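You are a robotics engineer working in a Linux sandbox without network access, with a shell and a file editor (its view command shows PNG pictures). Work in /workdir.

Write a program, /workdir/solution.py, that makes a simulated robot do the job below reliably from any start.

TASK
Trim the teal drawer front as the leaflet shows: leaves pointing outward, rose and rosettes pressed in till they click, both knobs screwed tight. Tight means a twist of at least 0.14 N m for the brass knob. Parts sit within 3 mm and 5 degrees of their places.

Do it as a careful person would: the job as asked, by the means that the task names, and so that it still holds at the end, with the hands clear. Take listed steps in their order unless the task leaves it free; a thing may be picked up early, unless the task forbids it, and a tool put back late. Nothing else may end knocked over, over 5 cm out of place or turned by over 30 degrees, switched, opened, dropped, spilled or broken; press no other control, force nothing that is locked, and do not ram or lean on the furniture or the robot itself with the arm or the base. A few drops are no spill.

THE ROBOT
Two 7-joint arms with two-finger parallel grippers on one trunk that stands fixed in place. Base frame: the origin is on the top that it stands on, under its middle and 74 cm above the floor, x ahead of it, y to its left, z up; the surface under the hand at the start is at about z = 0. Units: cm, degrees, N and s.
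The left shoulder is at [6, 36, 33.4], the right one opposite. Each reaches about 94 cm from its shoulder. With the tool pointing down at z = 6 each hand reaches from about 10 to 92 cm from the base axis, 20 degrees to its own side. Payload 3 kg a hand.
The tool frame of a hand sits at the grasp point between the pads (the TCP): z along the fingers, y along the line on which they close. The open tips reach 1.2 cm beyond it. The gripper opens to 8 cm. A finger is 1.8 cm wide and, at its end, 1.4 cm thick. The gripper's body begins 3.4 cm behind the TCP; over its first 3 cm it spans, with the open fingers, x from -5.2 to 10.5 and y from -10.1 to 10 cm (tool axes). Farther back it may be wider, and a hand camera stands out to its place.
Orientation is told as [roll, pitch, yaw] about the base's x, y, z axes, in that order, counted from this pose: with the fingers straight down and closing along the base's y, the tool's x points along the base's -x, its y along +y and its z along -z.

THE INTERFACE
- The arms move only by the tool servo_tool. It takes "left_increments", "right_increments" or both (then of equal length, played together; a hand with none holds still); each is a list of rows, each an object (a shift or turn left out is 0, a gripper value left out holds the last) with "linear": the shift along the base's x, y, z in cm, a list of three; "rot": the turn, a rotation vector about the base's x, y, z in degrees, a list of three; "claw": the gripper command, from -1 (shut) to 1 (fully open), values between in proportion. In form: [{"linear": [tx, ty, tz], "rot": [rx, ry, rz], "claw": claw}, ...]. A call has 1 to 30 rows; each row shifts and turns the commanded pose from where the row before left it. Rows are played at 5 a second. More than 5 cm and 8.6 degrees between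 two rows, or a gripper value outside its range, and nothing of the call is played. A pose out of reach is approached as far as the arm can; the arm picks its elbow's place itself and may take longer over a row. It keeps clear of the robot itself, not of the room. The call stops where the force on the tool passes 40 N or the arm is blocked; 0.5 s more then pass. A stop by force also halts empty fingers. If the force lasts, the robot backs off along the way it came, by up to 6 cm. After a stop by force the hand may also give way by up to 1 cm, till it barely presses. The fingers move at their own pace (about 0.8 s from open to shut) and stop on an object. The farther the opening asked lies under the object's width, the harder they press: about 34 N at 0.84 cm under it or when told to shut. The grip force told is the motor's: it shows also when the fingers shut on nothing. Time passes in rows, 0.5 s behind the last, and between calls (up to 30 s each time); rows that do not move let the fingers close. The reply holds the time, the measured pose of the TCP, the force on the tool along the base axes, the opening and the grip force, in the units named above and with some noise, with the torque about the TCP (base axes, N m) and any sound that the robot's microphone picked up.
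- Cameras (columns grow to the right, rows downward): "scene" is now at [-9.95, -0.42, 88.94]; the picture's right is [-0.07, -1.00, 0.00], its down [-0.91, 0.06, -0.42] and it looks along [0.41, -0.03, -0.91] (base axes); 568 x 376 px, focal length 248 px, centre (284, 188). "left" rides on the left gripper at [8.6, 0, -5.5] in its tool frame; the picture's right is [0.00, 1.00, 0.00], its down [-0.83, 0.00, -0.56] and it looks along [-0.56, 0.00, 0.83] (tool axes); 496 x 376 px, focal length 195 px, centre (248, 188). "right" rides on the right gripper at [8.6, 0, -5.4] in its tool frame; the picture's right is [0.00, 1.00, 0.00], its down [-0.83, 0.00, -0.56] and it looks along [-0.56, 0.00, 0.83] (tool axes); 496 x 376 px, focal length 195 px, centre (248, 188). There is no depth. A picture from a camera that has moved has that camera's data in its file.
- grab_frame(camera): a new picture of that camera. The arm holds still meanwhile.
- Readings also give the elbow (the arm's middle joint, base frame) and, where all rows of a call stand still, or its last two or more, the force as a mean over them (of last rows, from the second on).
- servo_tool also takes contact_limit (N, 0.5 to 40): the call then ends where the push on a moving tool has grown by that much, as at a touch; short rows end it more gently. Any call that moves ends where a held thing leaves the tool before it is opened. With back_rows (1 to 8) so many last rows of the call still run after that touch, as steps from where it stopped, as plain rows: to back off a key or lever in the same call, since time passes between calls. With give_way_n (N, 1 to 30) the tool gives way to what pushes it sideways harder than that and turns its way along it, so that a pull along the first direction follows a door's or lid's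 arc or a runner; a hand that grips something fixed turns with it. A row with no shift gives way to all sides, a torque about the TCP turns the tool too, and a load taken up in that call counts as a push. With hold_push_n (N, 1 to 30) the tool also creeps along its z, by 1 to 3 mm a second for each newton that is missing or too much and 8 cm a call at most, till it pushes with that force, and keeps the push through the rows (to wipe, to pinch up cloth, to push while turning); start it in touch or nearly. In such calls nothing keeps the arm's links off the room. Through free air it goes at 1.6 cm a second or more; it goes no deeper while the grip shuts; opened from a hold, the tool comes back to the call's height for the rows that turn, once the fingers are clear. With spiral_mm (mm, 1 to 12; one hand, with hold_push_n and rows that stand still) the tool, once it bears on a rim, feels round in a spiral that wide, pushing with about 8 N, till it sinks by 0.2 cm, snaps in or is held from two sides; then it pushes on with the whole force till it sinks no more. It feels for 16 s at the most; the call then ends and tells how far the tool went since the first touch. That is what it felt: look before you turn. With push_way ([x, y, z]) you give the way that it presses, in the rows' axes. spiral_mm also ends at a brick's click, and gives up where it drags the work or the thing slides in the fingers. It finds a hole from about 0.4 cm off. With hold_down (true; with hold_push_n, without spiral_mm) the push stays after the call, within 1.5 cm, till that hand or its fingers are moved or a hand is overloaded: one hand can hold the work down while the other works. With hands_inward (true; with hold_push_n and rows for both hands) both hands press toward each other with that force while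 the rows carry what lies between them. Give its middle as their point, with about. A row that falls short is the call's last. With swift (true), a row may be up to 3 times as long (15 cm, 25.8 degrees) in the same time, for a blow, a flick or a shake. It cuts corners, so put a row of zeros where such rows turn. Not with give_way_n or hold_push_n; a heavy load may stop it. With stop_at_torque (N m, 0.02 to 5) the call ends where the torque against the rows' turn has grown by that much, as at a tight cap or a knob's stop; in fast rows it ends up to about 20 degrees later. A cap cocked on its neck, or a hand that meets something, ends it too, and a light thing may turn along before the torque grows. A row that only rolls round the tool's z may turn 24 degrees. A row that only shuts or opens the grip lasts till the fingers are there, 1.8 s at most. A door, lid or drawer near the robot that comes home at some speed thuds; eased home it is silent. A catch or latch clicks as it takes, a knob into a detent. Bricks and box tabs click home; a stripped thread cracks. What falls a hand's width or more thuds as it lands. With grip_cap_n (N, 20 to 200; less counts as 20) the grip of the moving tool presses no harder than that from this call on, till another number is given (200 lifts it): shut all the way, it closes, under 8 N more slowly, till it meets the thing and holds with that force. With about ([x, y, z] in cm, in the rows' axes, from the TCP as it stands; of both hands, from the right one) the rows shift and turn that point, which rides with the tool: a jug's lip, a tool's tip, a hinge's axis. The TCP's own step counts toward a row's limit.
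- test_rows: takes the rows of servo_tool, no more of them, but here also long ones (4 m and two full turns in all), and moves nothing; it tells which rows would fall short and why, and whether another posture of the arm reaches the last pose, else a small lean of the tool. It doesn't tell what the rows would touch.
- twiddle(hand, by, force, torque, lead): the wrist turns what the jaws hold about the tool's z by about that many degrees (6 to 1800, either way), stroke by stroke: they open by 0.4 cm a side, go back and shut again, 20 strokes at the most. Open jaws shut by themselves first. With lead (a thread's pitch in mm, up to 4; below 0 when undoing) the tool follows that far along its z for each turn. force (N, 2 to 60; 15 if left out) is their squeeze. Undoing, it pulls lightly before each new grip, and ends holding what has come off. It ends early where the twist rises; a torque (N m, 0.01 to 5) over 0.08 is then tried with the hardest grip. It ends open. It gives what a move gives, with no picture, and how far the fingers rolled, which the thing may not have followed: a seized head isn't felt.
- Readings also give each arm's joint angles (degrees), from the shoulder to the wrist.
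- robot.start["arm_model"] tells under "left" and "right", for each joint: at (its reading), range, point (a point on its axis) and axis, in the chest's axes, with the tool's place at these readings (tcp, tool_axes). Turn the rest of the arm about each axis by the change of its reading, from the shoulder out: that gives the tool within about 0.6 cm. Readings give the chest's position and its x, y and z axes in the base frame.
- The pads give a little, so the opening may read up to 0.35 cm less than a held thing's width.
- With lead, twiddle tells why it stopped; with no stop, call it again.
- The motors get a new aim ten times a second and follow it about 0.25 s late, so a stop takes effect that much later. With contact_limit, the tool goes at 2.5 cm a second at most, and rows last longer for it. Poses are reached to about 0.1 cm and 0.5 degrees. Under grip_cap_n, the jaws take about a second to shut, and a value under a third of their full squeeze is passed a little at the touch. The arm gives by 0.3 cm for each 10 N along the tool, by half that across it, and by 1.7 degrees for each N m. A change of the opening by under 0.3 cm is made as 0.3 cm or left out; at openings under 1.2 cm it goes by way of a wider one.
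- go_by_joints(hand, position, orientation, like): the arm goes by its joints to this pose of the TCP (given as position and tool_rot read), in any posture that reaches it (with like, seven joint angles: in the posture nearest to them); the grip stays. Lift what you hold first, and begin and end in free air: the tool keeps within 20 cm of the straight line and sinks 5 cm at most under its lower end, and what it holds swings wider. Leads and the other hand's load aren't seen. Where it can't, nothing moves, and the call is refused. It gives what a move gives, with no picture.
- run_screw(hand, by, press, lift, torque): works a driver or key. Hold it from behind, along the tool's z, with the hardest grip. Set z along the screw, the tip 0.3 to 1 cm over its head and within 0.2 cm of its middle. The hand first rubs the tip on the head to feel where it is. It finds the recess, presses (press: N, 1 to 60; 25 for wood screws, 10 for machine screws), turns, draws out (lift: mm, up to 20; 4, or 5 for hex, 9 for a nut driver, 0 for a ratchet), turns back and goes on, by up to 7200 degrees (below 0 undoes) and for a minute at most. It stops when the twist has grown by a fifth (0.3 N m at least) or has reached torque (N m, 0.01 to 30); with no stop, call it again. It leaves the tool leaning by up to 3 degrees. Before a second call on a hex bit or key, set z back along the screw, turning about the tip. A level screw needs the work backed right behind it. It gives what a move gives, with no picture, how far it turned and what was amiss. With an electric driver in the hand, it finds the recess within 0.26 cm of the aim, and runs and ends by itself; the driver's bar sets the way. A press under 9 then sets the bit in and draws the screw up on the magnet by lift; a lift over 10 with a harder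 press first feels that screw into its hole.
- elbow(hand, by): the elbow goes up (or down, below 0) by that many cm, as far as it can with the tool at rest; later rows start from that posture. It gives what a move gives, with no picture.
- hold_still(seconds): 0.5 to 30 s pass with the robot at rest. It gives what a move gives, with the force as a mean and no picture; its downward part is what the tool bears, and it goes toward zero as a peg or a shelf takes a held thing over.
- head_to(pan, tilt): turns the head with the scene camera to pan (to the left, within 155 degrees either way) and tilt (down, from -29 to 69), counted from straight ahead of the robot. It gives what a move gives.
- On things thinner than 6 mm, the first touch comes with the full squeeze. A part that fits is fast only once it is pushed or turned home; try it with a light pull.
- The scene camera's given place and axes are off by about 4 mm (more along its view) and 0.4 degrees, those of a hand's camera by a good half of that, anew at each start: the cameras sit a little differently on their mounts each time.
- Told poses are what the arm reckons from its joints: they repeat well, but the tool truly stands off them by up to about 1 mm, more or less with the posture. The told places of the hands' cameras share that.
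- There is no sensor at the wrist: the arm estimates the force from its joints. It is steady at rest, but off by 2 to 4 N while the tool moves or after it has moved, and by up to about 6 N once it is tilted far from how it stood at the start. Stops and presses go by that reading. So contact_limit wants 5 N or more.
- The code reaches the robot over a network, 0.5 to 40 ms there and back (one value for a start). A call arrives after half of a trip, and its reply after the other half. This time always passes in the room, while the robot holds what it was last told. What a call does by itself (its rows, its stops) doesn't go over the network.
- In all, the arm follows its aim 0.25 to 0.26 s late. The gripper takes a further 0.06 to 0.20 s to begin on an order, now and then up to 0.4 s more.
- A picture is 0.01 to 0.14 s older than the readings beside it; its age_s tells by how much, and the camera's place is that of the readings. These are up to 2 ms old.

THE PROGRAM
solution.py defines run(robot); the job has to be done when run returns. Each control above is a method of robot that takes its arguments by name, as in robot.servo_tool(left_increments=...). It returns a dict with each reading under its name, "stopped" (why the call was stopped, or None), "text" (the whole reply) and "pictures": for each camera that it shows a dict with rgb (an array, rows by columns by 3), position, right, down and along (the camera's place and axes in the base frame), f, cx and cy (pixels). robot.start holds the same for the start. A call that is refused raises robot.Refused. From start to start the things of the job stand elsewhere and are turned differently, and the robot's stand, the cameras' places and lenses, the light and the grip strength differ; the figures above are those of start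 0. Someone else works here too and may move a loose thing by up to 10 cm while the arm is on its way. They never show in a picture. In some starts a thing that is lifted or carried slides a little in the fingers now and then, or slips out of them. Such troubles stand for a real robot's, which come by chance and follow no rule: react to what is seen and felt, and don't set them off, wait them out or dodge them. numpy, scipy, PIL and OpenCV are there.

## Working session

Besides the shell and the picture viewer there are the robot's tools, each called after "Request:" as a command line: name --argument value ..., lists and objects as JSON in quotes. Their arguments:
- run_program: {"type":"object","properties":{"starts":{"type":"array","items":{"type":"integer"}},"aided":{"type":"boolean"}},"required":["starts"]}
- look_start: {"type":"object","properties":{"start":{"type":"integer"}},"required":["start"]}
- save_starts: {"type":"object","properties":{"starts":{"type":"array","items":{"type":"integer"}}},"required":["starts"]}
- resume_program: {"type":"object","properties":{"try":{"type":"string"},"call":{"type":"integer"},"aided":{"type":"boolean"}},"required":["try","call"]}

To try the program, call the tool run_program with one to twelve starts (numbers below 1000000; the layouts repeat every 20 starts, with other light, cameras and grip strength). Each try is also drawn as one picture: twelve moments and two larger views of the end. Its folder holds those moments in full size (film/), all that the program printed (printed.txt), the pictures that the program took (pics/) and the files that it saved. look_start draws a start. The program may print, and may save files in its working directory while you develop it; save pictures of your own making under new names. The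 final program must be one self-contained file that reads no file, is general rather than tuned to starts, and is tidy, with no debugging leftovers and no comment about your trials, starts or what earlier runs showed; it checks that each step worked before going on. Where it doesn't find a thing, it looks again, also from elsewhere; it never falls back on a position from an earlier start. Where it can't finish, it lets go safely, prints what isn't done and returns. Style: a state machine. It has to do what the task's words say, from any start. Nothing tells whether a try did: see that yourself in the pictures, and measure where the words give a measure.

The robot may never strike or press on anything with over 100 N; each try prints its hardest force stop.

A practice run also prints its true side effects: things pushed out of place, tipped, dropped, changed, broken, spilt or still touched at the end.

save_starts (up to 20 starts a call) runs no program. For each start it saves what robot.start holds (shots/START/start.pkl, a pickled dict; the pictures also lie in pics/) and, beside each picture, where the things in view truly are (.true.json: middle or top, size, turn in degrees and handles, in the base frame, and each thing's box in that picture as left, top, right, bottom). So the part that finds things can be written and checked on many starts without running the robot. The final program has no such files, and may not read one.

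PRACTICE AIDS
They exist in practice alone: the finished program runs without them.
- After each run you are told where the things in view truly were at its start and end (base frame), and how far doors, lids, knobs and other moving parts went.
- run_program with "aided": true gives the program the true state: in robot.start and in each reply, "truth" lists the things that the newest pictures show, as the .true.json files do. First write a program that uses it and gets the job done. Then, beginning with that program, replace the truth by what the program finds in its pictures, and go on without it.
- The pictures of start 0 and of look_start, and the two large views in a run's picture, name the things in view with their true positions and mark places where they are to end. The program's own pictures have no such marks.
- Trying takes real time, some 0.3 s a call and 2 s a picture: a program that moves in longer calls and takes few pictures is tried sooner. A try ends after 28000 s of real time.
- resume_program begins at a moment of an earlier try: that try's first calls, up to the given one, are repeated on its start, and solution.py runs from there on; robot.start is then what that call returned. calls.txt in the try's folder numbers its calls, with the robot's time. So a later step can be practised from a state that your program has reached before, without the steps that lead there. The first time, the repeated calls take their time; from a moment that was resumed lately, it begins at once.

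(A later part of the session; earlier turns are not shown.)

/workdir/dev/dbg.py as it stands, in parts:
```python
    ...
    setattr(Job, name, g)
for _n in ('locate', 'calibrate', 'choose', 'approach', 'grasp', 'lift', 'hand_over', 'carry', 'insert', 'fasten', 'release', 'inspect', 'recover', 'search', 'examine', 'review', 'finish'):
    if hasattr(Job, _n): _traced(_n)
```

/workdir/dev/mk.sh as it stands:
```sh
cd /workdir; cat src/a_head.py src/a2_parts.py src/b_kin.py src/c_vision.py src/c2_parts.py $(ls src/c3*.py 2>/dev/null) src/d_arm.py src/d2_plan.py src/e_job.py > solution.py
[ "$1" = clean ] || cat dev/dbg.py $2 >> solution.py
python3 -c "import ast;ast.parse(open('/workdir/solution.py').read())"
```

```bash
cd /workdir && sed -i "s/'locate', 'calibrate', 'choose'/'locate', 'calibrate', 'memorise', 'choose'/" dev/dbg.py && bash dev/mk.sh && wc solution.py && cat dev/lib.py && sed -n 1,33p dev/s4.py
```

```text
 1704  9988 84911 solution.py
import pickle,glob,time,sys,os
for _f in ('a_head','a2_parts','b_kin','c_vision','c2_parts','c3_lying','d_arm','d2_plan'):
    if os.path.exists(f'/workdir/src/{_f}.py'): exec(compile(open(f'/workdir/src/{_f}.py').read(),f'/workdir/src/{_f}.py','exec'))
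def PK(f): return pickle.load(open(f,'rb'))
def PIC(f): return list(PK(f)['pictures'].values())[0]
SLOTS={LEAF:[(9.6,28.5),(9.6,23.5)],LONG:[(2.5,38.5),(2.5,33.5)],SHORT:[(-1.5,28.5),(-1.5,23.5)],ROSE:[(2,-31)],ROSETTE:[(-5.5,-24),(-5.5,-31),(-5.5,-38),(2,-24)],KNOB:[(9.5,-24),(9.5,-31)]}
def overlay(v,kind,pose,size=300,margin=1.25):
    pts,px,n=outline(v,kind,pose); c=(px.max(0)+px.min(0))/2; r=max(np.ptp(px,axis=0).max()/2*margin+4,20); s=size/2/r
    M=np.array([[-s,0,size/2+s*c[0]],[0,-s,size/2+s*c[1]]])
    im=cv2.warpAffine(np.clip((v.picture['rgb'][...,::-1]/255.)**.75*255,0,255).astype(np.uint8),M,(size,size),flags=cv2.INTER_CUBIC)
    for p in px@M[:,:2].T+M[:,2]: cv2.circle(im,(int(p[0]+.5),int(p[1]+.5)),1,(0,0,255),-1)
    return im
def sheet(ims,cols,out='v/a.png'):
    ims=list(ims)
    while len(ims)%cols: ims.append(ims[0]*0)
    cv2.imwrite(out,np.vstack([np.hstack(ims[i:i+cols]) for i in range(0,len(ims),cols)]))
KINDS=CAST_KINDS+(KNOB,)
class _R:
    def __init__(s,n): s.start=PK(f'/workdir/shots/{n}/start.pkl')
def rig(n=0,xy=(26,-2.5)):
    b=Bench(); b.front=Pose.upright((*xy,3.3),0); l=Link(_R(n)); A=[Arm(l,s,b) for s in HANDS]
    for a,o in (A,A[::-1]): a.chain.obstacles=[MAST]+o.chain.limbs(o.rest_posture)
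    return b,A
def lean_of(R): return round(float(np.degrees(np.arcsin(-R[2,0]))))
exec(open('/workdir/dev/data.py').read())
from multiprocessing import Pool
cv2.setNumThreads(1)
R=records(); F={}
for r in R: F.setdefault(r['id'][:2],r)
OLD=PK('/workdir/dev/fits.pkl') if os.path.exists('/workdir/dev/fits.pkl') else {}
def bench_full(r):
    b=bench_of(r)
    for q in R:
        if q['id'][:2]==r['id'][:2] and int(q['id'][3:])<int(r['id'][3:]) and q['id'] in OLD:
            p,Rr=OLD[q['id']][1:]; b.loose.append(Part(KN[q['kind']],Pose(p,Rr)))
    return b
def one(i):
    r=R[i]; k=KN[r['kind']]; b=bench_full(r); t=time.time()
    views=[biased(r,p,F[r['id'][:2]]) for p in r['views']]
    rng=np.random.default_rng(i)
    fits=[(s,p.pose) for s,p in fit_stray([Evidence(v,k,b) for v in views],k,b,r['spot'],5,EXACT_SEARCH)] or [(0,Pose.upright((0,0,0),0))]
    s,p=fits[0]; e=centre_of(k,p)-r['target']['centre']; dt=tilt_of(p)-r['target']['tilt']
    alt=[f[0] for f in fits if np.degrees(np.arccos(np.clip(f[1].R[:,2]@p.R[:,2],-1,1)))>25]
    txt='%-6s %-8s t%3d s%.2f alt %.2f err %s dtilt %4.0f %s %.1fs'%(r['id'],r['kind'][:7],r['target']['tilt'],s,max(alt,default=0),np.round(e,2),dt,'BAD' if abs(dt)>10 or np.linalg.norm(e)>.4 else '',time.time()-t)
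    im=strip(r,150,lambda v:[(outline(v,k,p)[1],(0,0,255)),(v.project(p(np.vstack([k.pin_roots-UP*z for z in np.arange(0,.81,.1)]))),(255,0,0))],'%d'%tilt_of(p))
    return r['id'],txt,im,(s,p.p,p.R),np.r_[e,dt]
if __name__=='__main__':
    I=[i for i,r in enumerate(R) if r['target'] and r['views'] and (len(sys.argv)<2 or r['id'] in sys.argv or r['kind'].split()[0] in sys.argv)]
    I.sort(key=lambda i:R[i]['kind'])
    with Pool(2) as P: out=P.map(one,I,1)
    for o in out:
        if 'BAD' in o[1] or len(I)<30: print(o[1])
    E=np.array([o[4] for o in out]); K=np.array([R[i]['kind'] for i in I]); S=np.array([o[3][0] for o in out])
    for k in sorted(set(K)): print(k,'median',np.median(E[K==k],0).round(2),'p80',np.percentile(abs(E[K==k]),80,axis=0).round(2),'score',np.percentile(S[K==k],[0,20,50]).round(2))
    bad=[o[2] for o in out if 'BAD' in o[1] or len(I)<17]
    if bad: sheet(bad[:20],2)
    OLD.update({o[0]:o[3] for o in out}); pickle.dump(OLD,open('/workdir/dev/fits.pkl','wb'))
```

Request:
run_program --starts '[1,2,3,4]' --aided true

```text
start 1: the program ran to its end; ended at 1054 s after 435 calls; force stops 0; side effects: none; picture: runs/020_start1/film.png
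truly, at the start (base frame, cm): long beaded moulding middle [28.5, 31.0, 3.0], turned 0.0 degrees; long beaded moulding middle [28.5, 26.0, 3.0], turned 0.0 degrees; short beaded moulding middle [24.5, 21.0, 3.0], turned 0.0 degrees; short beaded moulding middle [24.5, 16.0, 3.0], turned 0.0 degrees; cast leaf middle [35.4, 21.0, 2.9], turned 0.0 degrees; cast leaf middle [35.4, 16.0, 2.9], turned 0.0 degrees; small cast rosette middle [20.5, -31.5, 3.3], turned -90.0 degrees; small cast rosette middle [28.0, -31.5, 3.3], turned -90.0 degrees; large cast rose middle [28.0, -38.5, 3.6], turned -90.0 degrees; brass knob middle [35.5, -31.5, 3.9], turned -90.0 degrees; brass knob middle [35.5, -38.5, 3.9], turned -90.0 degrees; drawer front leaflet middle [61.0, -7.5, 13.3], turned -90.0 degrees; trim carrying board middle [32.5, -7.5, 1.4], turned -90.0 degrees; drawer front middle [26.0, -7.5, 2.4], turned -90.0 degrees
truly, at the end (base frame, cm): long beaded moulding middle [20.0, -7.4, 3.6], turned -90.0 degrees; long beaded moulding middle [32.0, -7.5, 3.6], turned -90.0 degrees; short beaded moulding middle [25.9, -17.4, 3.6], turned 0.0 degrees; short beaded moulding middle [26.0, 2.6, 3.6], turned 0.0 degrees; cast leaf middle [25.9, -12.9, 3.5], turned -90.0 degrees; cast leaf middle [29.5, 0.0, 4.5], turned -40.0 degrees; small cast rosette middle [19.9, -17.4, 3.9], turned -91.0 degrees; small cast rosette middle [32.0, 2.5, 3.9], turned -88.0 degrees; small cast rosette middle [31.9, -17.5, 3.9], turned -91.0 degrees; small cast rosette middle [20.0, 2.6, 3.9], turned -90.0 degrees; large cast rose middle [26.0, -7.4, 4.2], turned -90.0 degrees; brass knob middle [25.9, -22.6, 4.5], turned -83.0 degrees; brass knob middle [26.0, 7.8, 4.5], turned -81.0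 degrees
carry: the part slipped out of the left hand
choose: no hand can take the leaf to its place
Not done: the leaf at [0.0, 5.6] cm from the middle of the front.

start 2: the program ran to its end; ended at 1010 s after 448 calls; force stops 0; side effects: none; picture: runs/020_start2/film.png
truly, at the start (base frame, cm): long beaded moulding middle [33.5, 36.0, 3.0], turned 0.0 degrees; long beaded moulding middle [33.5, 31.0, 3.0], turned 0.0 degrees; short beaded moulding middle [29.5, 26.0, 3.0], turned 0.0 degrees; short beaded moulding middle [29.5, 21.0, 3.0], turned 0.0 degrees; cast leaf middle [40.4, 26.0, 2.9], turned 0.0 degrees; cast leaf middle [40.4, 21.0, 2.9], turned 0.0 degrees; small cast rosette middle [25.5, -26.5, 3.3], turned -90.0 degrees; small cast rosette middle [25.5, -33.5, 3.3], turned -90.0 degrees; small cast rosette middle [25.5, -40.5, 3.3], turned -90.0 degrees; small cast rosette middle [33.0, -26.5, 3.3], turned -90.0 degrees; large cast rose middle [33.0, -33.5, 3.6], turned -90.0 degrees; brass knob middle [40.5, -26.5, 3.9], turned -90.0 degrees; brass knob middle [40.5, -33.5, 3.9], turned -90.0 degrees; drawer front leaflet middle [66.4, -0.3, 13.3], turned -90.0 degrees; trim carrying board middle [37.5, -2.5, 1.4], turned -90.0 degrees
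truly, at the end (base frame, cm): long beaded moulding middle [37.0, -2.4, 3.6], turned -90.0 degrees; long beaded moulding middle [25.0, -2.4, 3.6], turned -90.0 degrees; short beaded moulding middle [31.0, -12.4, 3.6], turned 179.0 degrees; short beaded moulding middle [31.0, 7.6, 3.6], turned 179.0 degrees; cast leaf middle [31.0, -7.9, 3.5], turned -90.0 degrees; cast leaf middle [31.0, 3.0, 3.5], turned 90.0 degrees; small cast rosette middle [24.9, -12.4, 3.9], turned -89.0 degrees; small cast rosette middle [37.0, 7.5, 3.9], turned -91.0 degrees; small cast rosette middle [36.9, -12.5, 3.9], turned -90.0 degrees; small cast rosette middle [25.0, 7.6, 3.9], turned -90.0 degrees; large cast rose middle [31.0, -2.4, 4.2], turned -20.0 degrees; brass knob middle [31.0, 12.8, 4.5], turned -80.0 degrees; brass knob middle [30.9, -17.6, 4.5], turned -87.0 degrees
lift: the part slipped out of the left hand

start 3: the program ran to its end; ended at 1036 s after 451 calls; force stops 0; side effects: none; picture: runs/020_start3/film.png
truly, at the start (base frame, cm): long beaded moulding middle [28.5, 41.0, 3.0], turned 0.0 degrees; long beaded moulding middle [28.5, 36.0, 3.0], turned 0.0 degrees; short beaded moulding middle [24.5, 31.0, 3.0], turned 0.0 degrees; short beaded moulding middle [24.5, 26.0, 3.0], turned 0.0 degrees; cast leaf middle [35.4, 31.0, 2.9], turned 0.0 degrees; cast leaf middle [35.4, 26.0, 2.9], turned 0.0 degrees; small cast rosette middle [20.5, -21.5, 3.3], turned -90.0 degrees; small cast rosette middle [20.5, -28.5, 3.3], turned -90.0 degrees; small cast rosette middle [20.5, -35.5, 3.3], turned -90.0 degrees; small cast rosette middle [28.0, -21.5, 3.3], turned -90.0 degrees; large cast rose middle [28.0, -28.5, 3.6], turned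 -90.0 degrees; brass knob middle [35.5, -21.5, 3.9], turned -90.0 degrees; brass knob middle [35.5, -28.5, 3.9], turned -90.0 degrees; drawer front leaflet middle [61.4, 1.4, 13.3], turned -91.0 degrees; trim carrying board middle [32.5, 2.5, 1.4], turned -90.0 degrees; drawer front middle [26.0, 2.5, 2.4], turned -90.0 degrees
truly, at the end (base frame, cm): long beaded moulding middle [32.0, 2.5, 3.6], turned -90.0 degrees; long beaded moulding middle [20.0, 2.6, 3.6], turned -90.0 degrees; short beaded moulding middle [26.1, 12.6, 3.6], turned 180.0 degrees; short beaded moulding middle [25.9, -7.5, 3.6], turned -180.0 degrees; cast leaf middle [26.0, -2.9, 3.5], turned -90.0 degrees; cast leaf middle [26.0, 8.0, 3.5], turned 90.0 degrees; small cast rosette middle [20.0, -7.4, 3.9], turned -89.0 degrees; small cast rosette middle [32.0, 12.5, 3.9], turned -91.0 degrees; small cast rosette middle [32.0, -7.5, 3.9], turned -90.0 degrees; small cast rosette middle [20.0, 12.6, 3.9], turned -95.0 degrees; large cast rose middle [26.0, 2.5, 4.2], turned -90.0 degrees; brass knob middle [26.1, 17.7, 4.5], turned -87.0 degrees; brass knob middle [25.9, -12.7, 4.5], turned -83.0 degrees
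lift: the part slipped out of the right hand

start 4: the program ran to its end; ended at 1015 s after 451 calls; force stops 2, the hardest at 40 N; side effects: none; picture: runs/020_start4/film.png
truly, at the start (base frame, cm): long beaded moulding middle [33.5, 46.0, 3.0], turned 0.0 degrees; long beaded moulding middle [33.5, 41.0, 3.0], turned 0.0 degrees; short beaded moulding middle [29.5, 36.0, 3.0], turned 0.0 degrees; short beaded moulding middle [29.5, 31.0, 3.0], turned 0.0 degrees; cast leaf middle [40.3, 36.0, 2.9], turned 0.0 degrees; cast leaf middle [40.3, 31.0, 2.9], turned 0.0 degrees; small cast rosette middle [25.5, -16.5, 3.3], turned -90.0 degrees; small cast rosette middle [25.5, -23.5, 3.3], turned -90.0 degrees; small cast rosette middle [25.5, -30.5, 3.3], turned -90.0 degrees; small cast rosette middle [33.0, -16.5, 3.3], turned -90.0 degrees; large cast rose middle [33.0, -23.5, 3.6], turned -90.0 degrees; brass knob middle [40.5, -16.5, 3.9], turned -90.0 degrees; brass knob middle [40.5, -23.5, 3.9], turned -90.0 degrees; drawer front leaflet middle [66.0, 7.5, 13.3], turned -90.0 degrees; trim carrying board middle [37.5, 7.5, 1.4], turned -90.0 degrees; drawer front middle [31.0, 7.5, 2.4], turned -90.0 degrees
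truly, at the end (base frame, cm): long beaded moulding middle [37.0, 7.6, 3.6], turned -90.0 degrees; long beaded moulding middle [25.0, 7.6, 3.6], turned 90.0 degrees; short beaded moulding middle [31.0, 17.6, 3.6], turned 0.0 degrees; short beaded moulding middle [30.9, -2.5, 3.6], turned 180.0 degrees; cast leaf middle [31.0, 13.0, 3.5], turned 90.0 degrees; cast leaf middle [30.9, 2.1, 3.5], turned -90.0 degrees; small cast rosette middle [37.0, 17.5, 3.9], turned -90.0 degrees; small cast rosette middle [24.9, -2.4, 3.9], turned -90.0 degrees; small cast rosette middle [36.9, -2.5, 3.9], turned -90.0 degrees; small cast rosette middle [25.0, 17.6, 3.9], turned -91.0 degrees; large cast rose middle [31.0, 7.6, 4.2], turned -89.0 degrees; brass knob middle [31.0, 22.8, 4.5], turned -89.0 degrees; brass knob middle [30.9, -7.6, 4.5], turned -90.0 degrees
lift: the part slipped out of the left hand
```

```bash
cd /workdir && for s in 1 2 3 4; do echo "== $s"; grep -n -E "TROUBLE|FOUND|EXAMINED|COST|REFUSED" runs/020_start$s/log.txt | cut -c1-330 | grep -v "COST [0-3]\.[0-9]$"; done; ls runs/020_start1 | head -20
```

```text
== 1
93:TROUBLE carry leaf1 Trouble('the part slipped out of the left hand')
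104:FOUND [(np.float64(1.08), [31.3, 0.1, 4.2]), (np.float64(1.08), [31.2, -0.1, 4.2]), (np.float64(1.07), [31.2, 0.1, 4.2])]
116:EXAMINED 4 [(np.float64(1.25), [31.04, 0.58, 4.17], 86), (np.float64(0.92), [30.88, 0.44, 4.0], 16)] ('TRUTH', [31.2, 0.4, 4.3], -53.0, 90, [2.3, 6.2])
117:COST 32.2
147:COST inf
148:TROUBLE choose leaf1 Trouble('no hand can take the leaf to its place')
219:COST 6.4
237:   REFUSED go_by_joints it found no way there; nothing moved [ 41.5 -36.   14.8] [-16.   2.  33. 150. 134. -16. -22.]
240:   REFUSED go_by_joints it found no way there; nothing moved [ 53.8 -12.4  20.6] [  6.   5.  26. 140.  81.   8. -78.]
391:   REFUSED go_by_joints it found no way there; nothing moved [40.1 -3.9 12.6] [ 14.  20.  40. 132. 127. -17. -77.]
465:   REFUSED go_by_joints it found no way there; nothing moved [66.9 -5.8 41.9] [ 10.   7.  25. 115.  77.  -1. -45.]
== 2
55:TROUBLE lift rose0 Trouble('the part slipped out of the left hand')
67:FOUND [(np.float64(0.94), [33.0, -34.2, 4.1]), (np.float64(0.93), [32.7, -34.2, 4.1]), (np.float64(0.93), [33.0, -34.1, 4.0])]
80:EXAMINED 4 [(np.float64(1.39), [32.87, -33.65, 3.58], 1), (np.float64(0.43), [32.62, -33.91, 4.64], 117)] ('TRUTH', [33.0, -33.6, 3.6], -89.0, 0, [1.9, 5.3])
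311:   REFUSED go_by_joints it found no way there; nothing moved [ 48.3 -13.5  15.3] [ 49.   4. -20. 150.   0.  13. -90.]
312:   REFUSED go_by_joints it found no way there; nothing moved [ 52.3 -23.9  15.6] [ 36.   6. -31. 150. -63.  -3. -50.]
== 3
155:   REFUSED go_by_joints it found no way there; nothing moved [30.2 -1.5 12.8] [ 23.  17.  45. 136. 128. -15. -63.]
157:   REFUSED go_by_joints it found no way there; nothing moved [30.2 -1.5 12.8] [ 23.  17.  45. 136. 128. -15. -63.]
249:COST 5.2
300:TROUBLE lift long7 Trouble('the part slipped out of the right hand')
312:FOUND [(np.float64(0.85), [27.9, 36.1, 3.4]), (np.float64(0.84), [28.9, 36.2, 3.4]), (np.float64(0.83), [27.8, 36.0, 3.4])]
329:EXAMINED 4 [(np.float64(0.96), [28.21, 36.11, 3.08], 1), (np.float64(0.77), [24.37, 36.07, 3.05], 1)] ('TRUTH', [28.5, 36.1, 3.0], 0.0, 0, [1.9, 4.1])
383:   REFUSED go_by_joints it found no way there; nothing moved [43.   3.7 15.2] [ -10.    9.   47.  145.  -59.   20. -163.]
384:   REFUSED go_by_joints it found no way there; nothing moved [47.4 16.5 14.3] [  16.    6.   -0.  147.  -98.    3. -112.]
== 4
147:   REFUSED go_by_joints it found no way there; nothing moved [ 33.1 -16.5   9.8] [ -67.   23.   88.  163.  -57.   27. -165.]
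345:TROUBLE lift long8 Trouble('the part slipped out of the left hand')
355:FOUND [(np.float64(0.69), [33.3, 45.7, 3.2]), (np.float64(0.69), [33.4, 45.7, 3.2]), (np.float64(0.69), [33.3, 45.7, 3.3])]
370:EXAMINED 4 [(np.float64(0.81), [33.46, 46.07, 2.93], 1), (np.float64(0.66), [30.4, 46.07, 2.94], 1)] ('TRUTH', [33.6, 46.1, 3.0], 0.0, 0, [1.9, 4.1])
calls.txt
data.pkl
film
film.png
log.txt
p001_start.pkl
p002_start.pkl
p003_start.pkl
p004_start.pkl
p005_start.pkl
p006_start.pkl
p007_start.pkl
p008_start.pkl
p009_start.pkl
p010_start.pkl
p011_start.pkl
p012_start.pkl
p013_rose0.pkl
p014_rose0.pkl
p015_rose0.pkl
```

```bash
cd /workdir && for s in 1 2 3 4; do echo "== $s"; grep -E "^(HOVER|CHECK|FEEL|REVIEW)" runs/020_start$s/log.txt | cut -c1-150 | awk '{printf "%s; ", $0} /FEEL/{print ""}' | sed 's/TRUTH[^;]*;//g' | cut -c1-900; echo; done
```

```text
== 1
HOVER [-0.08  0.04  0.  ] -0.1 0.99; CHECK [-0.02 -0.02  0.  ] -0.0 1.0 (' FEEL 0.03; 
HOVER [-0.01  0.16  0.  ] -0.5 0.94; HOVER [-0.26  0.08  0.  ] -0.6 0.89; CHECK [-0.03  0.04  0.  ] 0.6 0.88 (' FEEL -0.06; 
HOVER [-0.2   0.09  0.  ] -0.1 0.96; CHECK [ 0.03 -0.01  0.  ] 0.0 0.95 (' FEEL 0.01; 
HOVER [-0.15  0.16  0.  ] -0.1 0.81; CHECK [ 0.02 -0.01  0.  ] 0.0 0.82 (' FEEL -0.05; 
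HOVER [0.   0.04 0.  ] -0.1 0.77; CHECK [-0.01 -0.03  0.  ] -0.0 0.79 (' FEEL 0.02; 
HOVER [0.01 0.16 0.  ] -0.1 1.0; CHECK [0.   0.01 0.  ] -0.0 1.0 (' FEEL 0.02; 
HOVER [-0.   -0.19  0.  ] 180.0 0.96; CHECK [-0.12  0.    0.  ] -0.1 0.92 (' FEEL 0.0; 
HOVER [-0.   -0.15  0.  ] -179.9 0.96; CHECK [-0.04 -0.01  0.  ] 0.1 0.88 (' FEEL 0.01; 
HOVER [ 0.   -0.14  0.  ] -0.2 0.85; CHECK [ 0. -0.  0.] 0.3 0.9 (' FEEL 0.01; 
HOVER [ 0.   -0.08  0.  ] -0.2 0.86; CHECK [ 0.1 -0.   0. ] 0.2 0.81 (' FEEL 0.01; 
HOVER [-0.08  0.02  0.  ] -0.1 0.82; CHECK [ 0.03 -0.09  0.  ] -0.0 0.88 (' FEEL 0.04; 
HOVER [-0.14  0.15  0.  ] -0.1 0.84; CHECK [-0.09  0.17  0.  ] -0.0 0.78 (' FEEL -0.03; 
REVIEW rose 1.0 [0.   0.15 0.  ]; REVIEW leaf 1.0 [-0.05  0.07  0.  ]; REVIEW rosette 0.95 [0.07 0.14 0.  ]; REVIEW rosette 0.95 [-0.03  0.21  0.  ]; REVIEW rosette 0.96 [0.03 0.13 0.  ]; REVIEW rosette 0.97 [-0.04  0.12  0.  ]; REVIEW long moulding 0.91 [0.01 0.2  0.  ]; REVIEW long moulding 0.85 [0.   0.13 0.  ]; REVIEW short moulding 0.98 [-0.05  0.14  0.  ]; REVIEW short moulding 0.9 [0.04 0.15 0.  ]; REVIEW knob 0.94 [0.08 0.01 0.  ]; REVIEW knob 0.74 [-0.04  0.17  0.  ]; 

== 2
HOVER [-0.12 -0.06  0.  ] -0.6 0.86; HOVER [ 0.01 -0.12  0.  ] -70.6 0.91; CHECK [0.05 0.01 0.  ] 0.0 1.0 (' FEEL 0.1; 
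HOVER [-0.05  0.08  0.  ] -0.4 0.94; CHECK [0.05 0.04 0.  ] -0.1 0.85 (' FEEL 0.03; 
HOVER [0.15 0.19 0.  ] -0.5 0.96; CHECK [ 0.07 -0.01  0.  ] -0.3 0.87 (' FEEL -0.04; 
HOVER [-0.24 -0.2   0.  ] -0.6 0.97; CHECK [-0.01  0.    0.  ] -0.0 1.0 (' FEEL 0.09; 
HOVER [-0.24 -0.16  0.  ] -0.6 0.9; CHECK [-0.01 -0.03  0.  ] 0.0 1.0 (' FEEL 0.1; 
HOVER [-0.18 -0.16  0.  ] -0.6 0.83; CHECK [ 0.02 -0.03  0.  ] 0.0 1.0 (' FEEL 0.08; 
HOVER [ 0.21 -0.12  0.  ] -0.6 0.96; CHECK [ 0.03 -0.01  0.  ] 0.0 1.0 (' FEEL -0.0; 
HOVER [0.   0.08 0.  ] 179.4 0.89; CHECK [-0.   -0.03  0.  ] 0.2 0.93 (' FEEL -0.03; 
HOVER [0.   0.01 0.  ] 179.5 0.88; CHECK [0.01 0.01 0.  ] 0.2 0.93 (' FEEL -0.02; 
HOVER [0.   0.02 0.  ] 179.8 0.87; CHECK [-0.05 -0.01  0.  ] -0.5 0.8 (' FEEL 0.0; 
HOVER [0.   0.17 0.  ] 179.5 0.78; CHECK [0.06 0.01 0.  ] -0.6 0.91 (' FEEL -0.03; 
HOVER [0.07 0.01 0.  ] -0.6 0.97; CHECK [-0.08 -0.07  0.  ] -0.0 1.0 (' FEEL 0.02; 
HOVER [-0.13  0.09  0.  ] -0.6 0.94; CHECK [-0.06  0.11  0.  ] -0.0 0.6 (' FEEL 0.11; 
REVIEW rose 1.0 [-0.17  0.17  0.  ]; REVIEW leaf 1.0 [-0.16  0.03  0.  ]; REVIEW leaf 1.0 [-0.15  0.37  0.  ]; REVIEW rosette 0.89 [-0.18  0.26  0.  ]; REVIEW rosette 0.91 [-0.24  0.11  0.  ]; REVIEW rosette 0.93 [-0.12  0.24  0.  ]; REVIEW rosette 0.94 [-0.16  0.06  0.  ]; REVIEW long moulding 0.92 [-0.2   0.18  0.  ]; REVIEW long moulding 0.91 [-0.11  0.18  0.  ]; REVIEW short moulding 0.91 [-0.13  0.05  0.  ]; REVIEW short moulding 0.89 [-0.06  0.29  0.  ]; REVIEW knob 0.86 [-0.06  0.13  0.  ]; REVIEW knob 0.74 [-0.13  0.07  0.  ]; 

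== 3
HOVER [ 0.03 -0.11  0.  ] 0.2 0.75; CHECK [0.06 0.01 0.  ] 0.0 0.97 (' FEEL -0.04; 
HOVER [-0.39  0.03  0.  ] 0.4 1.0; CHECK [0.04 0.02 0.  ] 0.2 0.91 (' FEEL -0.09; 
HOVER [-0.14  0.12  0.  ] 0.3 0.92; CHECK [ 0.06 -0.02  0.  ] 0.5 0.86 (' FEEL -0.05; 
HOVER [-0.1 -0.1  0. ] 0.2 0.72; CHECK [ 0.1  -0.05  0.  ] -0.0 1.0 (' FEEL -0.02; 
HOVER [ 0.01 -0.15  0.  ] 0.2 0.82; CHECK [0.07 0.03 0.  ] -0.0 1.0 (' FEEL -0.03; 
HOVER [-0.08 -0.06  0.  ] 0.2 0.81; CHECK [-0.02 -0.03  0.  ] -0.0 1.0 (' FEEL -0.03; 
HOVER [-0.1  -0.02  0.  ] 0.2 0.78; CHECK [-0.06 -0.05  0.  ] -0.0 0.99 (' FEEL -0.01; 
HOVER [-0.    0.04  0.  ] 0.1 0.97; HOVER [ 0. -0.  0.] -179.5 0.89; CHECK [-0.01 -0.02  0.  ] 0.2 0.92 (' FEEL -0.05; 
HOVER [ 0.   -0.11  0.  ] -179.7 0.89; CHECK [0.12 0.08 0.  ] -0.1 0.91 (' FEEL -0.08; 
HOVER [-0.   0.1  0. ] -179.8 0.96; CHECK [ 0.04 -0.01  0.  ] 0.4 0.91 (' FEEL -0.06; 
HOVER [-0.    0.03  0.  ] -179.7 0.81; CHECK [0.21 0.03 0.  ] 0.4 0.79 (' FEEL -0.05; 
HOVER [ 0.1  -0.03  0.  ] 0.2 1.0; CHECK [ 0.15 -0.2   0.  ] 0.0 0.92 (' FEEL -0.0; 
HOVER [-0.18 -0.09  0.  ] 0.2 0.78; CHECK [-0.03  0.17  0.  ] -0.0 0.69 (' FEEL -0.0; 
REVIEW rose 1.0 [0.07 0.14 0.  ]; REVIEW leaf 1.0 [0.04 0.02 0.  ]; REVIEW leaf 1.0 [0.13 0.25 0.  ]; REVIEW rosette 0.92 [0.15 0.19 0.  ]; REVIEW rosette 0.94 [-0.02  0.17  0.  ]; REVIEW rosette 0.94 [0.15 0.12 0.  ]; REVIEW rosette 0.92 [-0.02  0.1   0.  ]; REVIEW long moulding 0.89 [0.08 0.21 0.  ]; REVIEW long moulding 0.89 [0.08 0.04 0.  ]; REVIEW short moulding 0.96 [0.03 0.1  0.  ]; REVIEW short moulding 0.95 [0.17 0.18 0.  ]; REVIEW knob 0.88 [0.24 0.   0.  ]; REVIEW knob 0.72 [0.01 0.13 0.  ]; 

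== 4
HOVER [-0.15  0.2   0.  ] -0.1 0.88; CHECK [0.04 0.03 0.  ] 0.0 1.0 (' FEEL -0.01; 
HOVER [-0.08  0.14  0.  ] -0.2 0.94; CHECK [ 0.04 -0.01  0.  ] -0.0 0.88 (' FEEL -0.04; 
HOVER [-0.1  -0.09  0.  ] 0.0 0.99; CHECK [-0.05 -0.04  0.  ] -0.5 0.89 (' FEEL -0.05; 
HOVER [-0.02 -0.07  0.  ] -0.1 0.91; CHECK [-0.    0.01  0.  ] 0.0 1.0 (' FEEL 0.03; 
HOVER [-0.14  0.22  0.  ] -0.1 0.99; CHECK [0.07 0.05 0.  ] 0.0 1.0 (' FEEL -0.02; 
HOVER [-0.16  0.15  0.  ] -0.1 0.98; CHECK [0.01 0.01 0.  ] 0.0 0.92 (' FEEL -0.0; 
HOVER [-0.11  0.18  0.  ] -0.1 0.83; CHECK [ 0.01 -0.02  0.  ] 0.0 1.0 (' FEEL -0.02; 
HOVER [ 0.   -0.03  0.  ] 180.0 0.87; CHECK [-0.04  0.02  0.  ] -0.3 0.92 (' FEEL -0.04; 
HOVER [ 0.  -0.1  0. ] 179.9 0.89; HOVER [0.   0.01 0.  ] 179.9 0.97; CHECK [0.11 0.11 0.  ] 0.0 0.92 (' FEEL -0.04; 
HOVER [0.   0.03 0.  ] -179.9 0.77; CHECK [-0.02 -0.02  0.  ] 0.2 0.92 (' FEEL -0.03; 
HOVER [ 0.   -0.04  0.  ] 180.0 0.91; CHECK [ 0.07 -0.01  0.  ] 0.2 0.82 (' FEEL -0.02; 
HOVER [-0.01  0.08  0.  ] -0.1 0.71; CHECK [ 0.12 -0.17  0.  ] 0.0 0.71 (' FEEL 0.02; 
HOVER [-0.22  0.14  0.  ] -0.1 0.74; CHECK [0.03 0.04 0.  ] 0.0 1.0 (' FEEL -0.01; 
REVIEW rose 1.0 [-0.07  0.13  0.  ]; REVIEW leaf 1.0 [-0.11 -0.03  0.  ]; REVIEW leaf 1.0 [-0.    0.25  0.  ]; REVIEW rosette 0.88 [-0.   0.2  0. ]; REVIEW rosette 0.9 [-0.14  0.14  0.  ]; REVIEW rosette 0.89 [0.01 0.13 0.  ]; REVIEW rosette 0.96 [-0.11  0.05  0.  ]; REVIEW long moulding 0.9 [-0.06  0.15  0.  ]; REVIEW long moulding 0.89 [-0.03  0.13  0.  ]; REVIEW short moulding 0.88 [-0.08  0.06  0.  ]; REVIEW short moulding 0.87 [0.04 0.2  0.  ]; REVIEW knob 0.96 [0.1 0.  0. ]; REVIEW knob 0.79 [-0.09  0.12  0.  ]; 
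```

View /workdir/runs/020_start1/film.png

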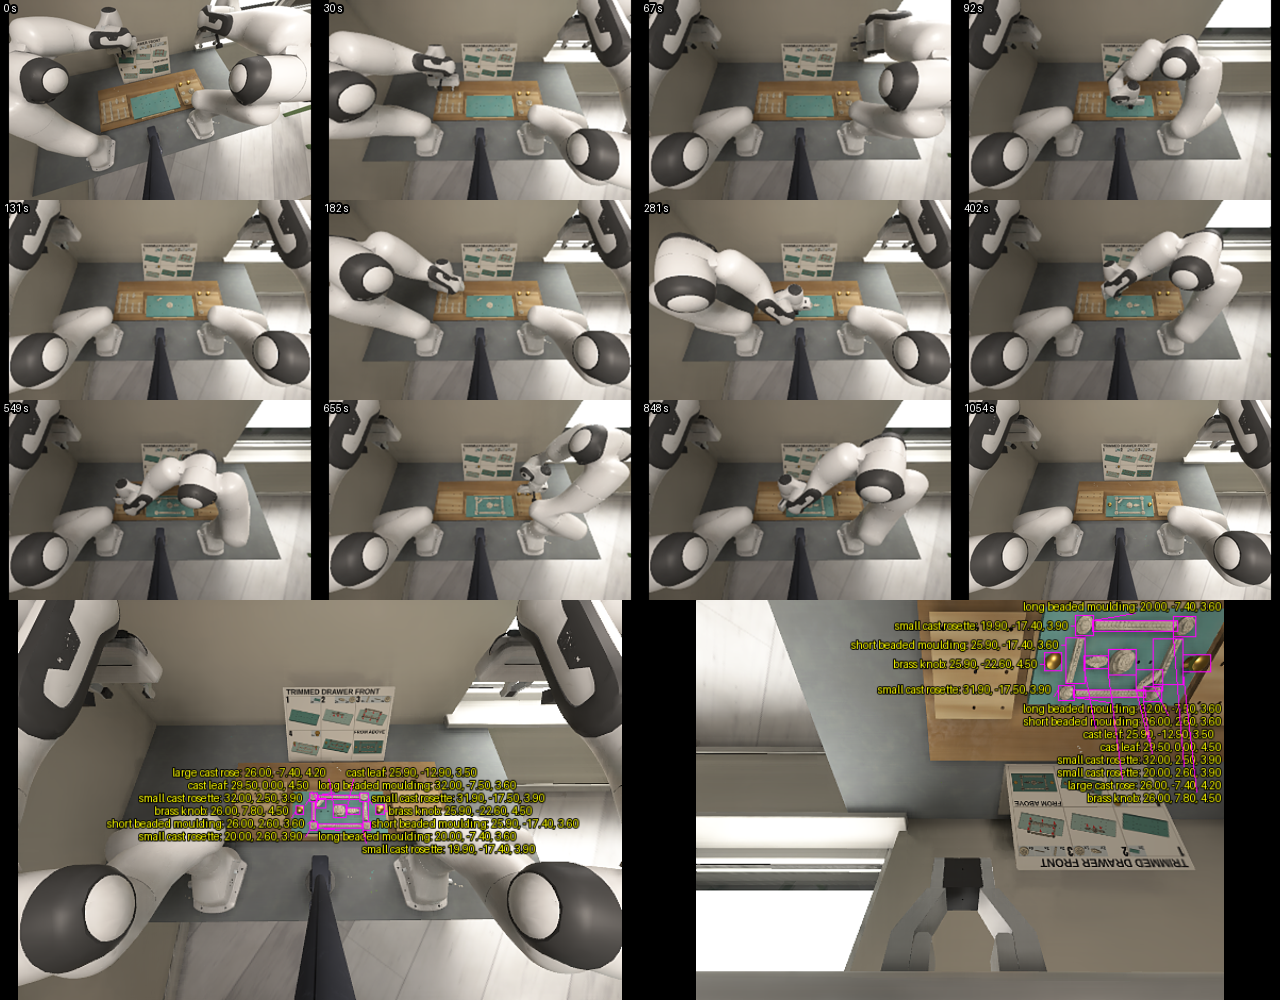

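```bash
cd /workdir && sed -n 80,118p runs/020_start1/log.txt | cut -c1-260; echo; grep -n -B8 -A6 -i "force on the tool\|40 N" runs/020_start4/log.txt | cut -c1-300 | head -70
```

```text
71  112.1 go_by l 45.09 28.06 30.06 | 0.2 0.1 0.8 F 1.9 1.8 1.1 g 3.58 0.1 [11, -24, 0, 148, 0, 56, 12]  
72  113.8 go_by l 34.91 15.97 9.71 | 0.0 -0.1 1.8 F 2.6 0.5 1.6 g 3.58 0.0 [30, -1, 4, 165, 0, 16, 37]  
73   picture p017_leaf1
HOVER [-0.01  0.16  0.  ] -0.5 0.94
74  115.1 servo l 34.97 16.06 5.77 | 0.1 0.2 -0.3 F 1.0 0.3 1.4 g 3.58 0.0   
75  115.9 servo l 34.95 16.17 5.82 | 0.1 0.1 -0.3 F 0.9 0.4 0.8 g 3.58 0.1   
76  117.4 servo l 34.91 16.1 4.06 | 0.1 0.1 -0.8 F 0.7 0.6 2.3 g 3.58 0.0  {'contact_limit': 10} 
77  118.5 servo l 34.91 16.1 4.06 | 0.1 0.1 -0.8 F 0.6 0.6 2.3 g 2.23 43.4   
78  120.1 servo l 34.99 16.11 5.27 | 0.1 0.1 -0.8 F 0.5 0.2 -0.9 g 2.23 43.1  {'contact_limit': 15} 
79  121.6 servo l 34.85 16.13 9.73 | 0.0 0.0 -0.3 F 0.6 0.9 -1.5 g 2.23 43.3   
80   picture p018_leaf1
HOLES [[-0.21, -0.01, 0.0], [-0.17, 0.01, 0.0]]
81  124.0 servo l 29.72 -0.49 9.74 | 0.0 0.0 -52.3 F 3.4 2.4 0.6 g 0.0 32.9   stopped in row 9 (left hand): the held thing left the tool; the commanded pose is now the measured one
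TROUBLE carry leaf1 Trouble('the part slipped out of the left hand')
82  124.7 servo l 29.72 -0.48 9.74 | 0.0 0.0 -52.3 F 3.5 2.3 0.4 g 0.0 33.5   
83  126.2 servo l 29.67 -0.5 11.73 | 0.0 -0.1 -52.3 F -0.1 1.2 -1.4 g 0.0 33.3  {'contact_limit': 12} 
84  127.5 servo l 29.67 -0.48 14.76 | 0.0 -0.1 -52.2 F 0.8 1.2 -1.9 g 0.0 33.3   
85  129.1 go_by l 44.79 20.43 34.37 | 2.8 0.3 -25.3 F 0.5 -0.3 -0.2 g 0.0 33.9 [15, -23, 7, 141, 0, 62, -4]  
86  130.6 go_by l 33.99 42.0 51.97 | 0.1 -0.2 -0.2 F 2.6 0.5 0.5 g 0.0 33.4 [-11, -47, 0, 132, 0, 95, -12]  
87  132.2 servo l 33.98 42.01 51.98 | 0.0 -0.2 0.0 F 2.2 0.6 0.2 g 7.99 0.1   
88  133.5 servo r 33.99 -42.03 51.99 | -0.1 -0.1 0.1 F -1.4 0.1 1.2 g 7.99 0.0   
89   picture p019_leaf1
90   picture p020_leaf1
91   picture p021_leaf1
FOUND [(np.float64(1.08), [31.3, 0.1, 4.2]), (np.float64(1.08), [31.2, -0.1, 4.2]), (np.float64(1.07), [31.2, 0.1, 4.2])]
92  139.9 go_by l 43.55 14.86 34.57 | -13.6 -18.5 -75.4 F 1.6 3.0 -0.2 g 7.99 0.0 [26, -20, -5, 140, 24, 64, -67]  
93  141.9 go_by l 29.99 -1.08 12.32 | -0.1 -22.1 -134.9 F 2.1 1.3 2.4 g 7.99 0.0 [63, 6, -8, 147, 47, 32, -122]  
94   picture p022_leaf1
95  145.1 go_by l 32.45 -1.2 12.32 | 0.2 -21.9 -45.1 F 1.6 1.1 -0.4 g 7.99 0.2 [57, 17, 8, 131, 139, -15, -122]  
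96   picture p023_leaf1
97  151.6 go_by l 32.52 1.22 12.33 | 0.3 -21.9 44.7 F 1.3 -0.3 -2.9 g 7.99 0.1 [130, 21, -69, 146, -2, 33, 108]  
98   picture p024_leaf1
99  153.4 go_by l 34.22 -4.57 14.27 | 10.8 -14.2 2.1 F 1.3 2.3 -1.3 g 7.99 0.0 [114, 19, -54, 137, -4, 36, 68]  
100  158.8 go_by l 33.64 -3.8 14.52 | -10.1 -9.1 176.6 F -0.4 1.0 0.6 g 7.99 0.1 [54, 13, 1, 130, 1, 51, -130]  
101  160.5 go_by l 30.12 1.33 12.33 | -0.1 -22.0 134.9 F 1.9 0.0 0.1 g 7.99 0.1 [39, 12, 15, 137, 0, 54, -171]  
102   picture p025_leaf1
EXAMINED 4 [(np.float64(1.25), [31.04, 0.58, 4.17], 86), (np.float64(0.92), [30.88, 0.44, 4.0], 16)] ('TRUTH', [31.2, 0.4, 4.3], -53.0, 90, [2.3, 6.2])
COST 32.2
PLAN leaf1 left [35.68 21.05  2.69] [-1.05  0.    1.56] yaw -178 lean 8 second None berth [ 26.  -13.2   3.3] cpu 25

58-54   80.7 servo l 30.91 7.64 6.14 | -0.3 0.0 0.1 F 1.7 1.4 0.9 g 4.39 27.4   
59-55   81.4 servo l 31.01 7.6 6.12 | 0.2 0.0 0.1 F 1.1 1.4 -0.1 g 4.39 27.3   
60-56   83.7 servo l 30.95 7.56 5.43 | 0.2 0.0 0.1 F 1.0 0.6 1.0 g 4.39 27.6  {'contact_limit': 6} stopped in row 9 (left hand): TOUCH
61-INSERT [-0.   -0.02  0.7 ]
62-57   89.5 servo l 30.78 7.53 4.87 | -0.3 -0.6 0.3 F 2.3 0.4 0.9 g 4.39 26.3  {'hold_push_n': 10, 'push_way': [0, 0, -1], 'spiral_mm': 4} the left tool went since the first touch: [-0.16, 0.0, 0.03] | stopped in row 3 (left hand): it sank and bears again, or is held from two sides; the commanded p
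63-SPIRAL [-0.17 -0.05  0.14]
64-58   92.0 servo l 30.83 7.53 4.76 | -0.2 -0.7 0.3 F -4.0 8.8 26.6 g 4.39 26.8  {'hold_push_n': 28, 'push_way': [0, 0, -1]} heard: snap
65-59   93.8 servo l 30.82 7.55 4.75 | -0.2 -0.6 0.3 F 1.3 0.6 0.8 g 5.59 0.0   
66:60   94.7 servo l 30.78 7.58 4.52 | -0.2 -0.6 0.3 F 2.7 1.6 1.4 g 5.59 0.1  {'contact_limit': 12} stops so far: 1, the hardest at 40 N | stopped in row 2 (left hand): the force on the tool passed its limit at 40 N (the readings are from after the stop); the commanded pose is now the measured one
67:61   95.5 servo l 30.78 7.58 4.52 | -0.2 -0.6 0.3 F 1.6 1.0 1.7 g 6.6 0.1   stops so far: 1, the hardest at 40 N
68:62   97.1 servo l 30.77 7.58 6.52 | -0.2 -0.6 0.3 F 1.9 0.5 1.0 g 6.6 0.1  {'contact_limit': 12} stops so far: 1, the hardest at 40 N
69:63   98.4 servo l 30.78 7.55 9.57 | -0.2 -0.7 0.3 F 0.7 2.8 -0.5 g 6.6 0.1   stops so far: 1, the hardest at 40 N
70-64   picture p016_rose0
71-CHECK [0.04 0.03 0.  ] 0.0 1.0 ('TRUTH', [30.9, 7.5, 4.2], -89.0, 0, [2.5, 5.9])
72:65   99.8 servo l 30.78 7.56 9.55 | -0.2 -0.7 0.3 F 0.8 2.8 -0.4 g 0.0 21.3   stops so far: 1, the hardest at 40 N
73:66  100.5 servo l 30.89 7.65 8.19 | -0.2 -0.6 0.3 F 1.4 1.8 1.9 g 0.0 21.3   stops so far: 1, the hardest at 40 N
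74:67  104.0 servo l 30.86 7.67 7.12 | -0.2 -0.6 0.3 F 1.8 1.1 1.4 g 0.0 21.4  {'contact_limit': 6} stops so far: 1, the hardest at 40 N | stopped in row 15 (left hand): TOUCH
75:68  104.9 servo l 30.87 7.55 9.89 | -0.2 -0.7 0.3 F 0.6 2.0 -0.7 g 0.0 20.8   stops so far: 1, the hardest at 40 N
76-FEEL -0.01
77-COST 1.1
78-PLAN leaf1 left [40.62 30.94  2.69] [-0.7   0.    1.35] yaw 2 lean 0 second None berth [30.8  2.   3.3] cpu 5
79:69  106.6 servo l 30.87 7.55 9.87 | -0.2 -0.6 0.3 F 0.6 2.3 -0.5 g 3.61 0.0   stops so far: 1, the hardest at 40 N
80:70  108.8 go_by l 39.91 30.91 9.8 | -0.2 0.2 1.7 F 0.5 1.7 0.6 g 3.61 0.0 [7, -2, 2, 166, 1, 16, 9]  stops so far: 1, the hardest at 40 N
81-71   picture p017_leaf1
82-HOVER [-0.08  0.14  0.  ] -0.2 0.94
83:72  110.3 servo l 39.87 31.07 5.83 | 0.2 -0.2 -0.2 F 0.7 0.7 1.1 g 3.61 0.0   stops so far: 1, the hardest at 40 N
84:73  111.8 servo l 39.86 31.08 4.01 | 0.3 -0.2 -0.2 F 1.1 1.3 0.9 g 3.61 0.1  {'contact_limit': 10} stops so far: 1, the hardest at 40 N
85:74  112.9 servo l 39.86 31.08 4.01 | -0.2 -0.2 -0.2 F 1.3 1.3 1.8 g 2.23 27.4   stops so far: 1, the hardest at 40 N
86:75  114.4 servo l 39.78 31.11 5.13 | -0.2 -0.2 -0.2 F 0.2 2.7 2.2 g 2.23 26.7  {'contact_limit': 15} stops so far: 1, the hardest at 40 N
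87:76  116.0 servo l 39.88 31.05 9.74 | 0.2 0.2 -0.2 F 1.5 1.6 -0.5 g 2.23 27.2   stops so far: 1, the hardest at 40 N
88-77   picture p018_leaf1
89-HOLES [[-0.12, -0.01, 0.0], [-0.13, -0.0, 0.0]]
90:78  119.5 servo l 30.71 2.49 9.78 | 0.1 -0.1 -90.1 F 1.5 1.5 1.4 g 2.23 26.9   stops so far: 1, the hardest at 40 N
91-79   picture p019_leaf1
92:80  120.3 servo l 30.86 2.63 9.75 | 0.1 -0.1 -90.0 F 2.2 2.5 1.4 g 2.23 26.6   stops so far: 1, the hardest at 40 N
93:81  121.8 servo l 30.83 2.54 5.97 | -0.3 0.0 -90.5 F 1.1 3.0 0.1 g 2.23 27.3   stops so far: 1, the hardest at 40 N
94:82  122.5 servo l 30.83 2.54 5.97 | 0.1 -0.1 -89.9 F 1.2 2.7 -1.0 g 2.23 26.6   stops so far: 1, the hardest at 40 N
95:83  126.4 servo l 30.86 2.59 4.61 | -0.2 0.3 -90.0 F 1.8 1.1 1.2 g 2.23 27.2  {'contact_limit': 6} stops so far: 1, the hardest at 40 N | stopped in row 17 (left hand): TOUCH
96-INSERT [ 0.04  0.01 -0.04]
97:84  127.3 servo l 30.86 2.59 4.6 | -0.2 0.3 -90.0 F 1.9 0.9 0.6 g 3.33 0.0   stops so far: 1, the hardest at 40 N
98:85  128.8 servo l 30.88 2.55 6.61 | -0.2 0.3 -90.0 F 1.3 2.1 0.8 g 3.33 0.0  {'contact_limit': 12} stops so far: 1, the hardest at 40 N
99:86  130.0 servo l 30.79 2.65 9.58 | -0.2 0.3 -90.0 F 1.3 1.8 1.0 g 3.33 0.3   stops so far: 1, the hardest at 40 N
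100-87   picture p020_leaf1
101-CHECK [ 0.04 -0.01  0.  ] -0.0 0.88 ('TRUTH', [30.9, 2.1, 3.5], -90.0, 0, [2.5, 4.5])
102:88  131.3 servo l 30.81 2.64 9.6 | -0.2 0.3 -90.3 F 0.7 1.7 1.1 g 0.0 18.6   stops so far: 1, the hardest at 40 N
103:89  132.2 servo l 30.86 2.04 6.86 | -0.3 0.4 -89.8 F 2.0 1.3 0.7 g 0.0 19.1   stops so far: 1, the hardest at 40 N
104:90  135.7 servo l 30.92 2.0 5.69 | -0.2 0.4 -89.8 F 2.3 1.3 2.5 g 0.0 18.8  {'contact_limit': 6} stops so far: 1, the hardest at 40 N | stopped in row 15 (left hand): TOUCH
105:91  137.0 servo l 30.79 2.1 9.79 | -0.1 0.2 -90.3 F 2.7 1.1 -1.0 g 0.0 19.1   stops so far: 1, the hardest at 40 N
106-FEEL -0.04
107-COST 1.1
108-PLAN leaf2 right [40.65 36.01  2.69] [-0.7   0.    1.35] yaw -179 lean 0 second None berth [30.9 13.2  3.3] cpu 6
109:92  138.7 servo r 34.0 -41.98 51.98 | -0.2 -0.1 0.0 F 1.4 -0.7 -0.7 g 3.63 0.0   stops so far: 1, the hardest at 40 N
110:93  140.3 go_by l 46.6 23.22 31.21 | 7.0 3.9 -42.6 F 1.7 0.9 1.4 g 0.0 18.9 [8, -20, 12, 142, -5, 58, -21]  stops so far: 1, the hardest at 40 N
111:94  141.9 go_by l 33.97 42.03 52.01 | 0.0 -0.4 0.1 F 2.9 0.3 1.0 g 0.0 19.2 [-12, -48, 0, 132, 0, 95, -12]  stops so far: 1, the hardest at 40 N
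112:95  145.1 go_by r 61.01 -8.66 44.6 | -0.2 0.4 90.8 F 1.4 -1.4 1.0 g 3.63 0.1 [28, 10, -1, 90, 0, 81, -64]  stops so far: 1, the hardest at 40 N
113:96  147.3 go_by r 57.67 16.95 29.6 | -0.2 0.6 136.1 F 0.3 -0.9 0.7 g 3.63 0.1 [45, 38, 2, 68, -2, 73, -90]  stops so far: 1, the hardest at 40 N
114:97  149.6 go_by r 40.01 35.97 9.88 | 0.0 -0.2 -178.8 F 1.5 -1.6 -0.1 g 3.63 0.0 [64, 67, 2, 46, -2, 67, -116]  stops so far: 1, the hardest at 40 N
115-98   picture p021_leaf2
116-HOVER [-0.1  -0.09  0.  ] 0.0 0.99
117:99  151.1 servo r 39.87 35.92 5.75 | 0.1 0.3 -179.9 F -0.8 -0.4 1.7 g 3.63 0.1   stops so far: 1, the hardest at 40 N
118:100  152.6 servo r 39.8 35.95 4.03 | 0.1 -0.2 -179.9 F 1.6 -0.3 0.2 g 3.63 0.0  {'contact_limit': 10} stops so far: 1, the hardest at 40 N
119:101  154.2 servo r 39.8 35.95 4.04 | 0.1 -0.3 -179.9 F 1.7 -0.3 0.5 g 2.23 27.5   stops so far: 1, the hardest at 40 N
120:102  155.8 servo r 39.79 35.98 5.2 | 0.1 -0.2 -179.9 F 0.2 -1.1 -0.9 g 2.23 26.9  {'contact_limit': 15} stops so far: 1, the hardest at 40 N
121:103  157.4 servo r 39.76 35.94 9.8 | 0.1 -0.2 -179.9 F 1.1 -0.4 0.8 g 2.23 26.8   stops so far: 1, the hardest at 40 N
122-104   picture p022_leaf2
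123-HOLES [[-0.03, -0.0, 0.0], [-0.02, -0.01, 0.0]]
124:105  161.0 servo r 30.93 12.51 9.79 | -0.2 0.2 -90.2 F -0.1 -1.1 1.1 g 2.23 27.0   stops so far: 1, the hardest at 40 N
125-106   picture p023_leaf2
126:107  161.8 servo r 30.93 12.28 9.73 | -0.2 0.2 -90.3 F 0.5 -1.5 0.0 g 2.23 27.1   stops so far: 1, the hardest at 40 N
127:108  163.2 servo r 31.0 12.42 6.11 | 0.2 0.1 -89.8 F 0.9 -1.1 0.4 g 2.23 26.8   stops so far: 1, the hardest at 40 N
```

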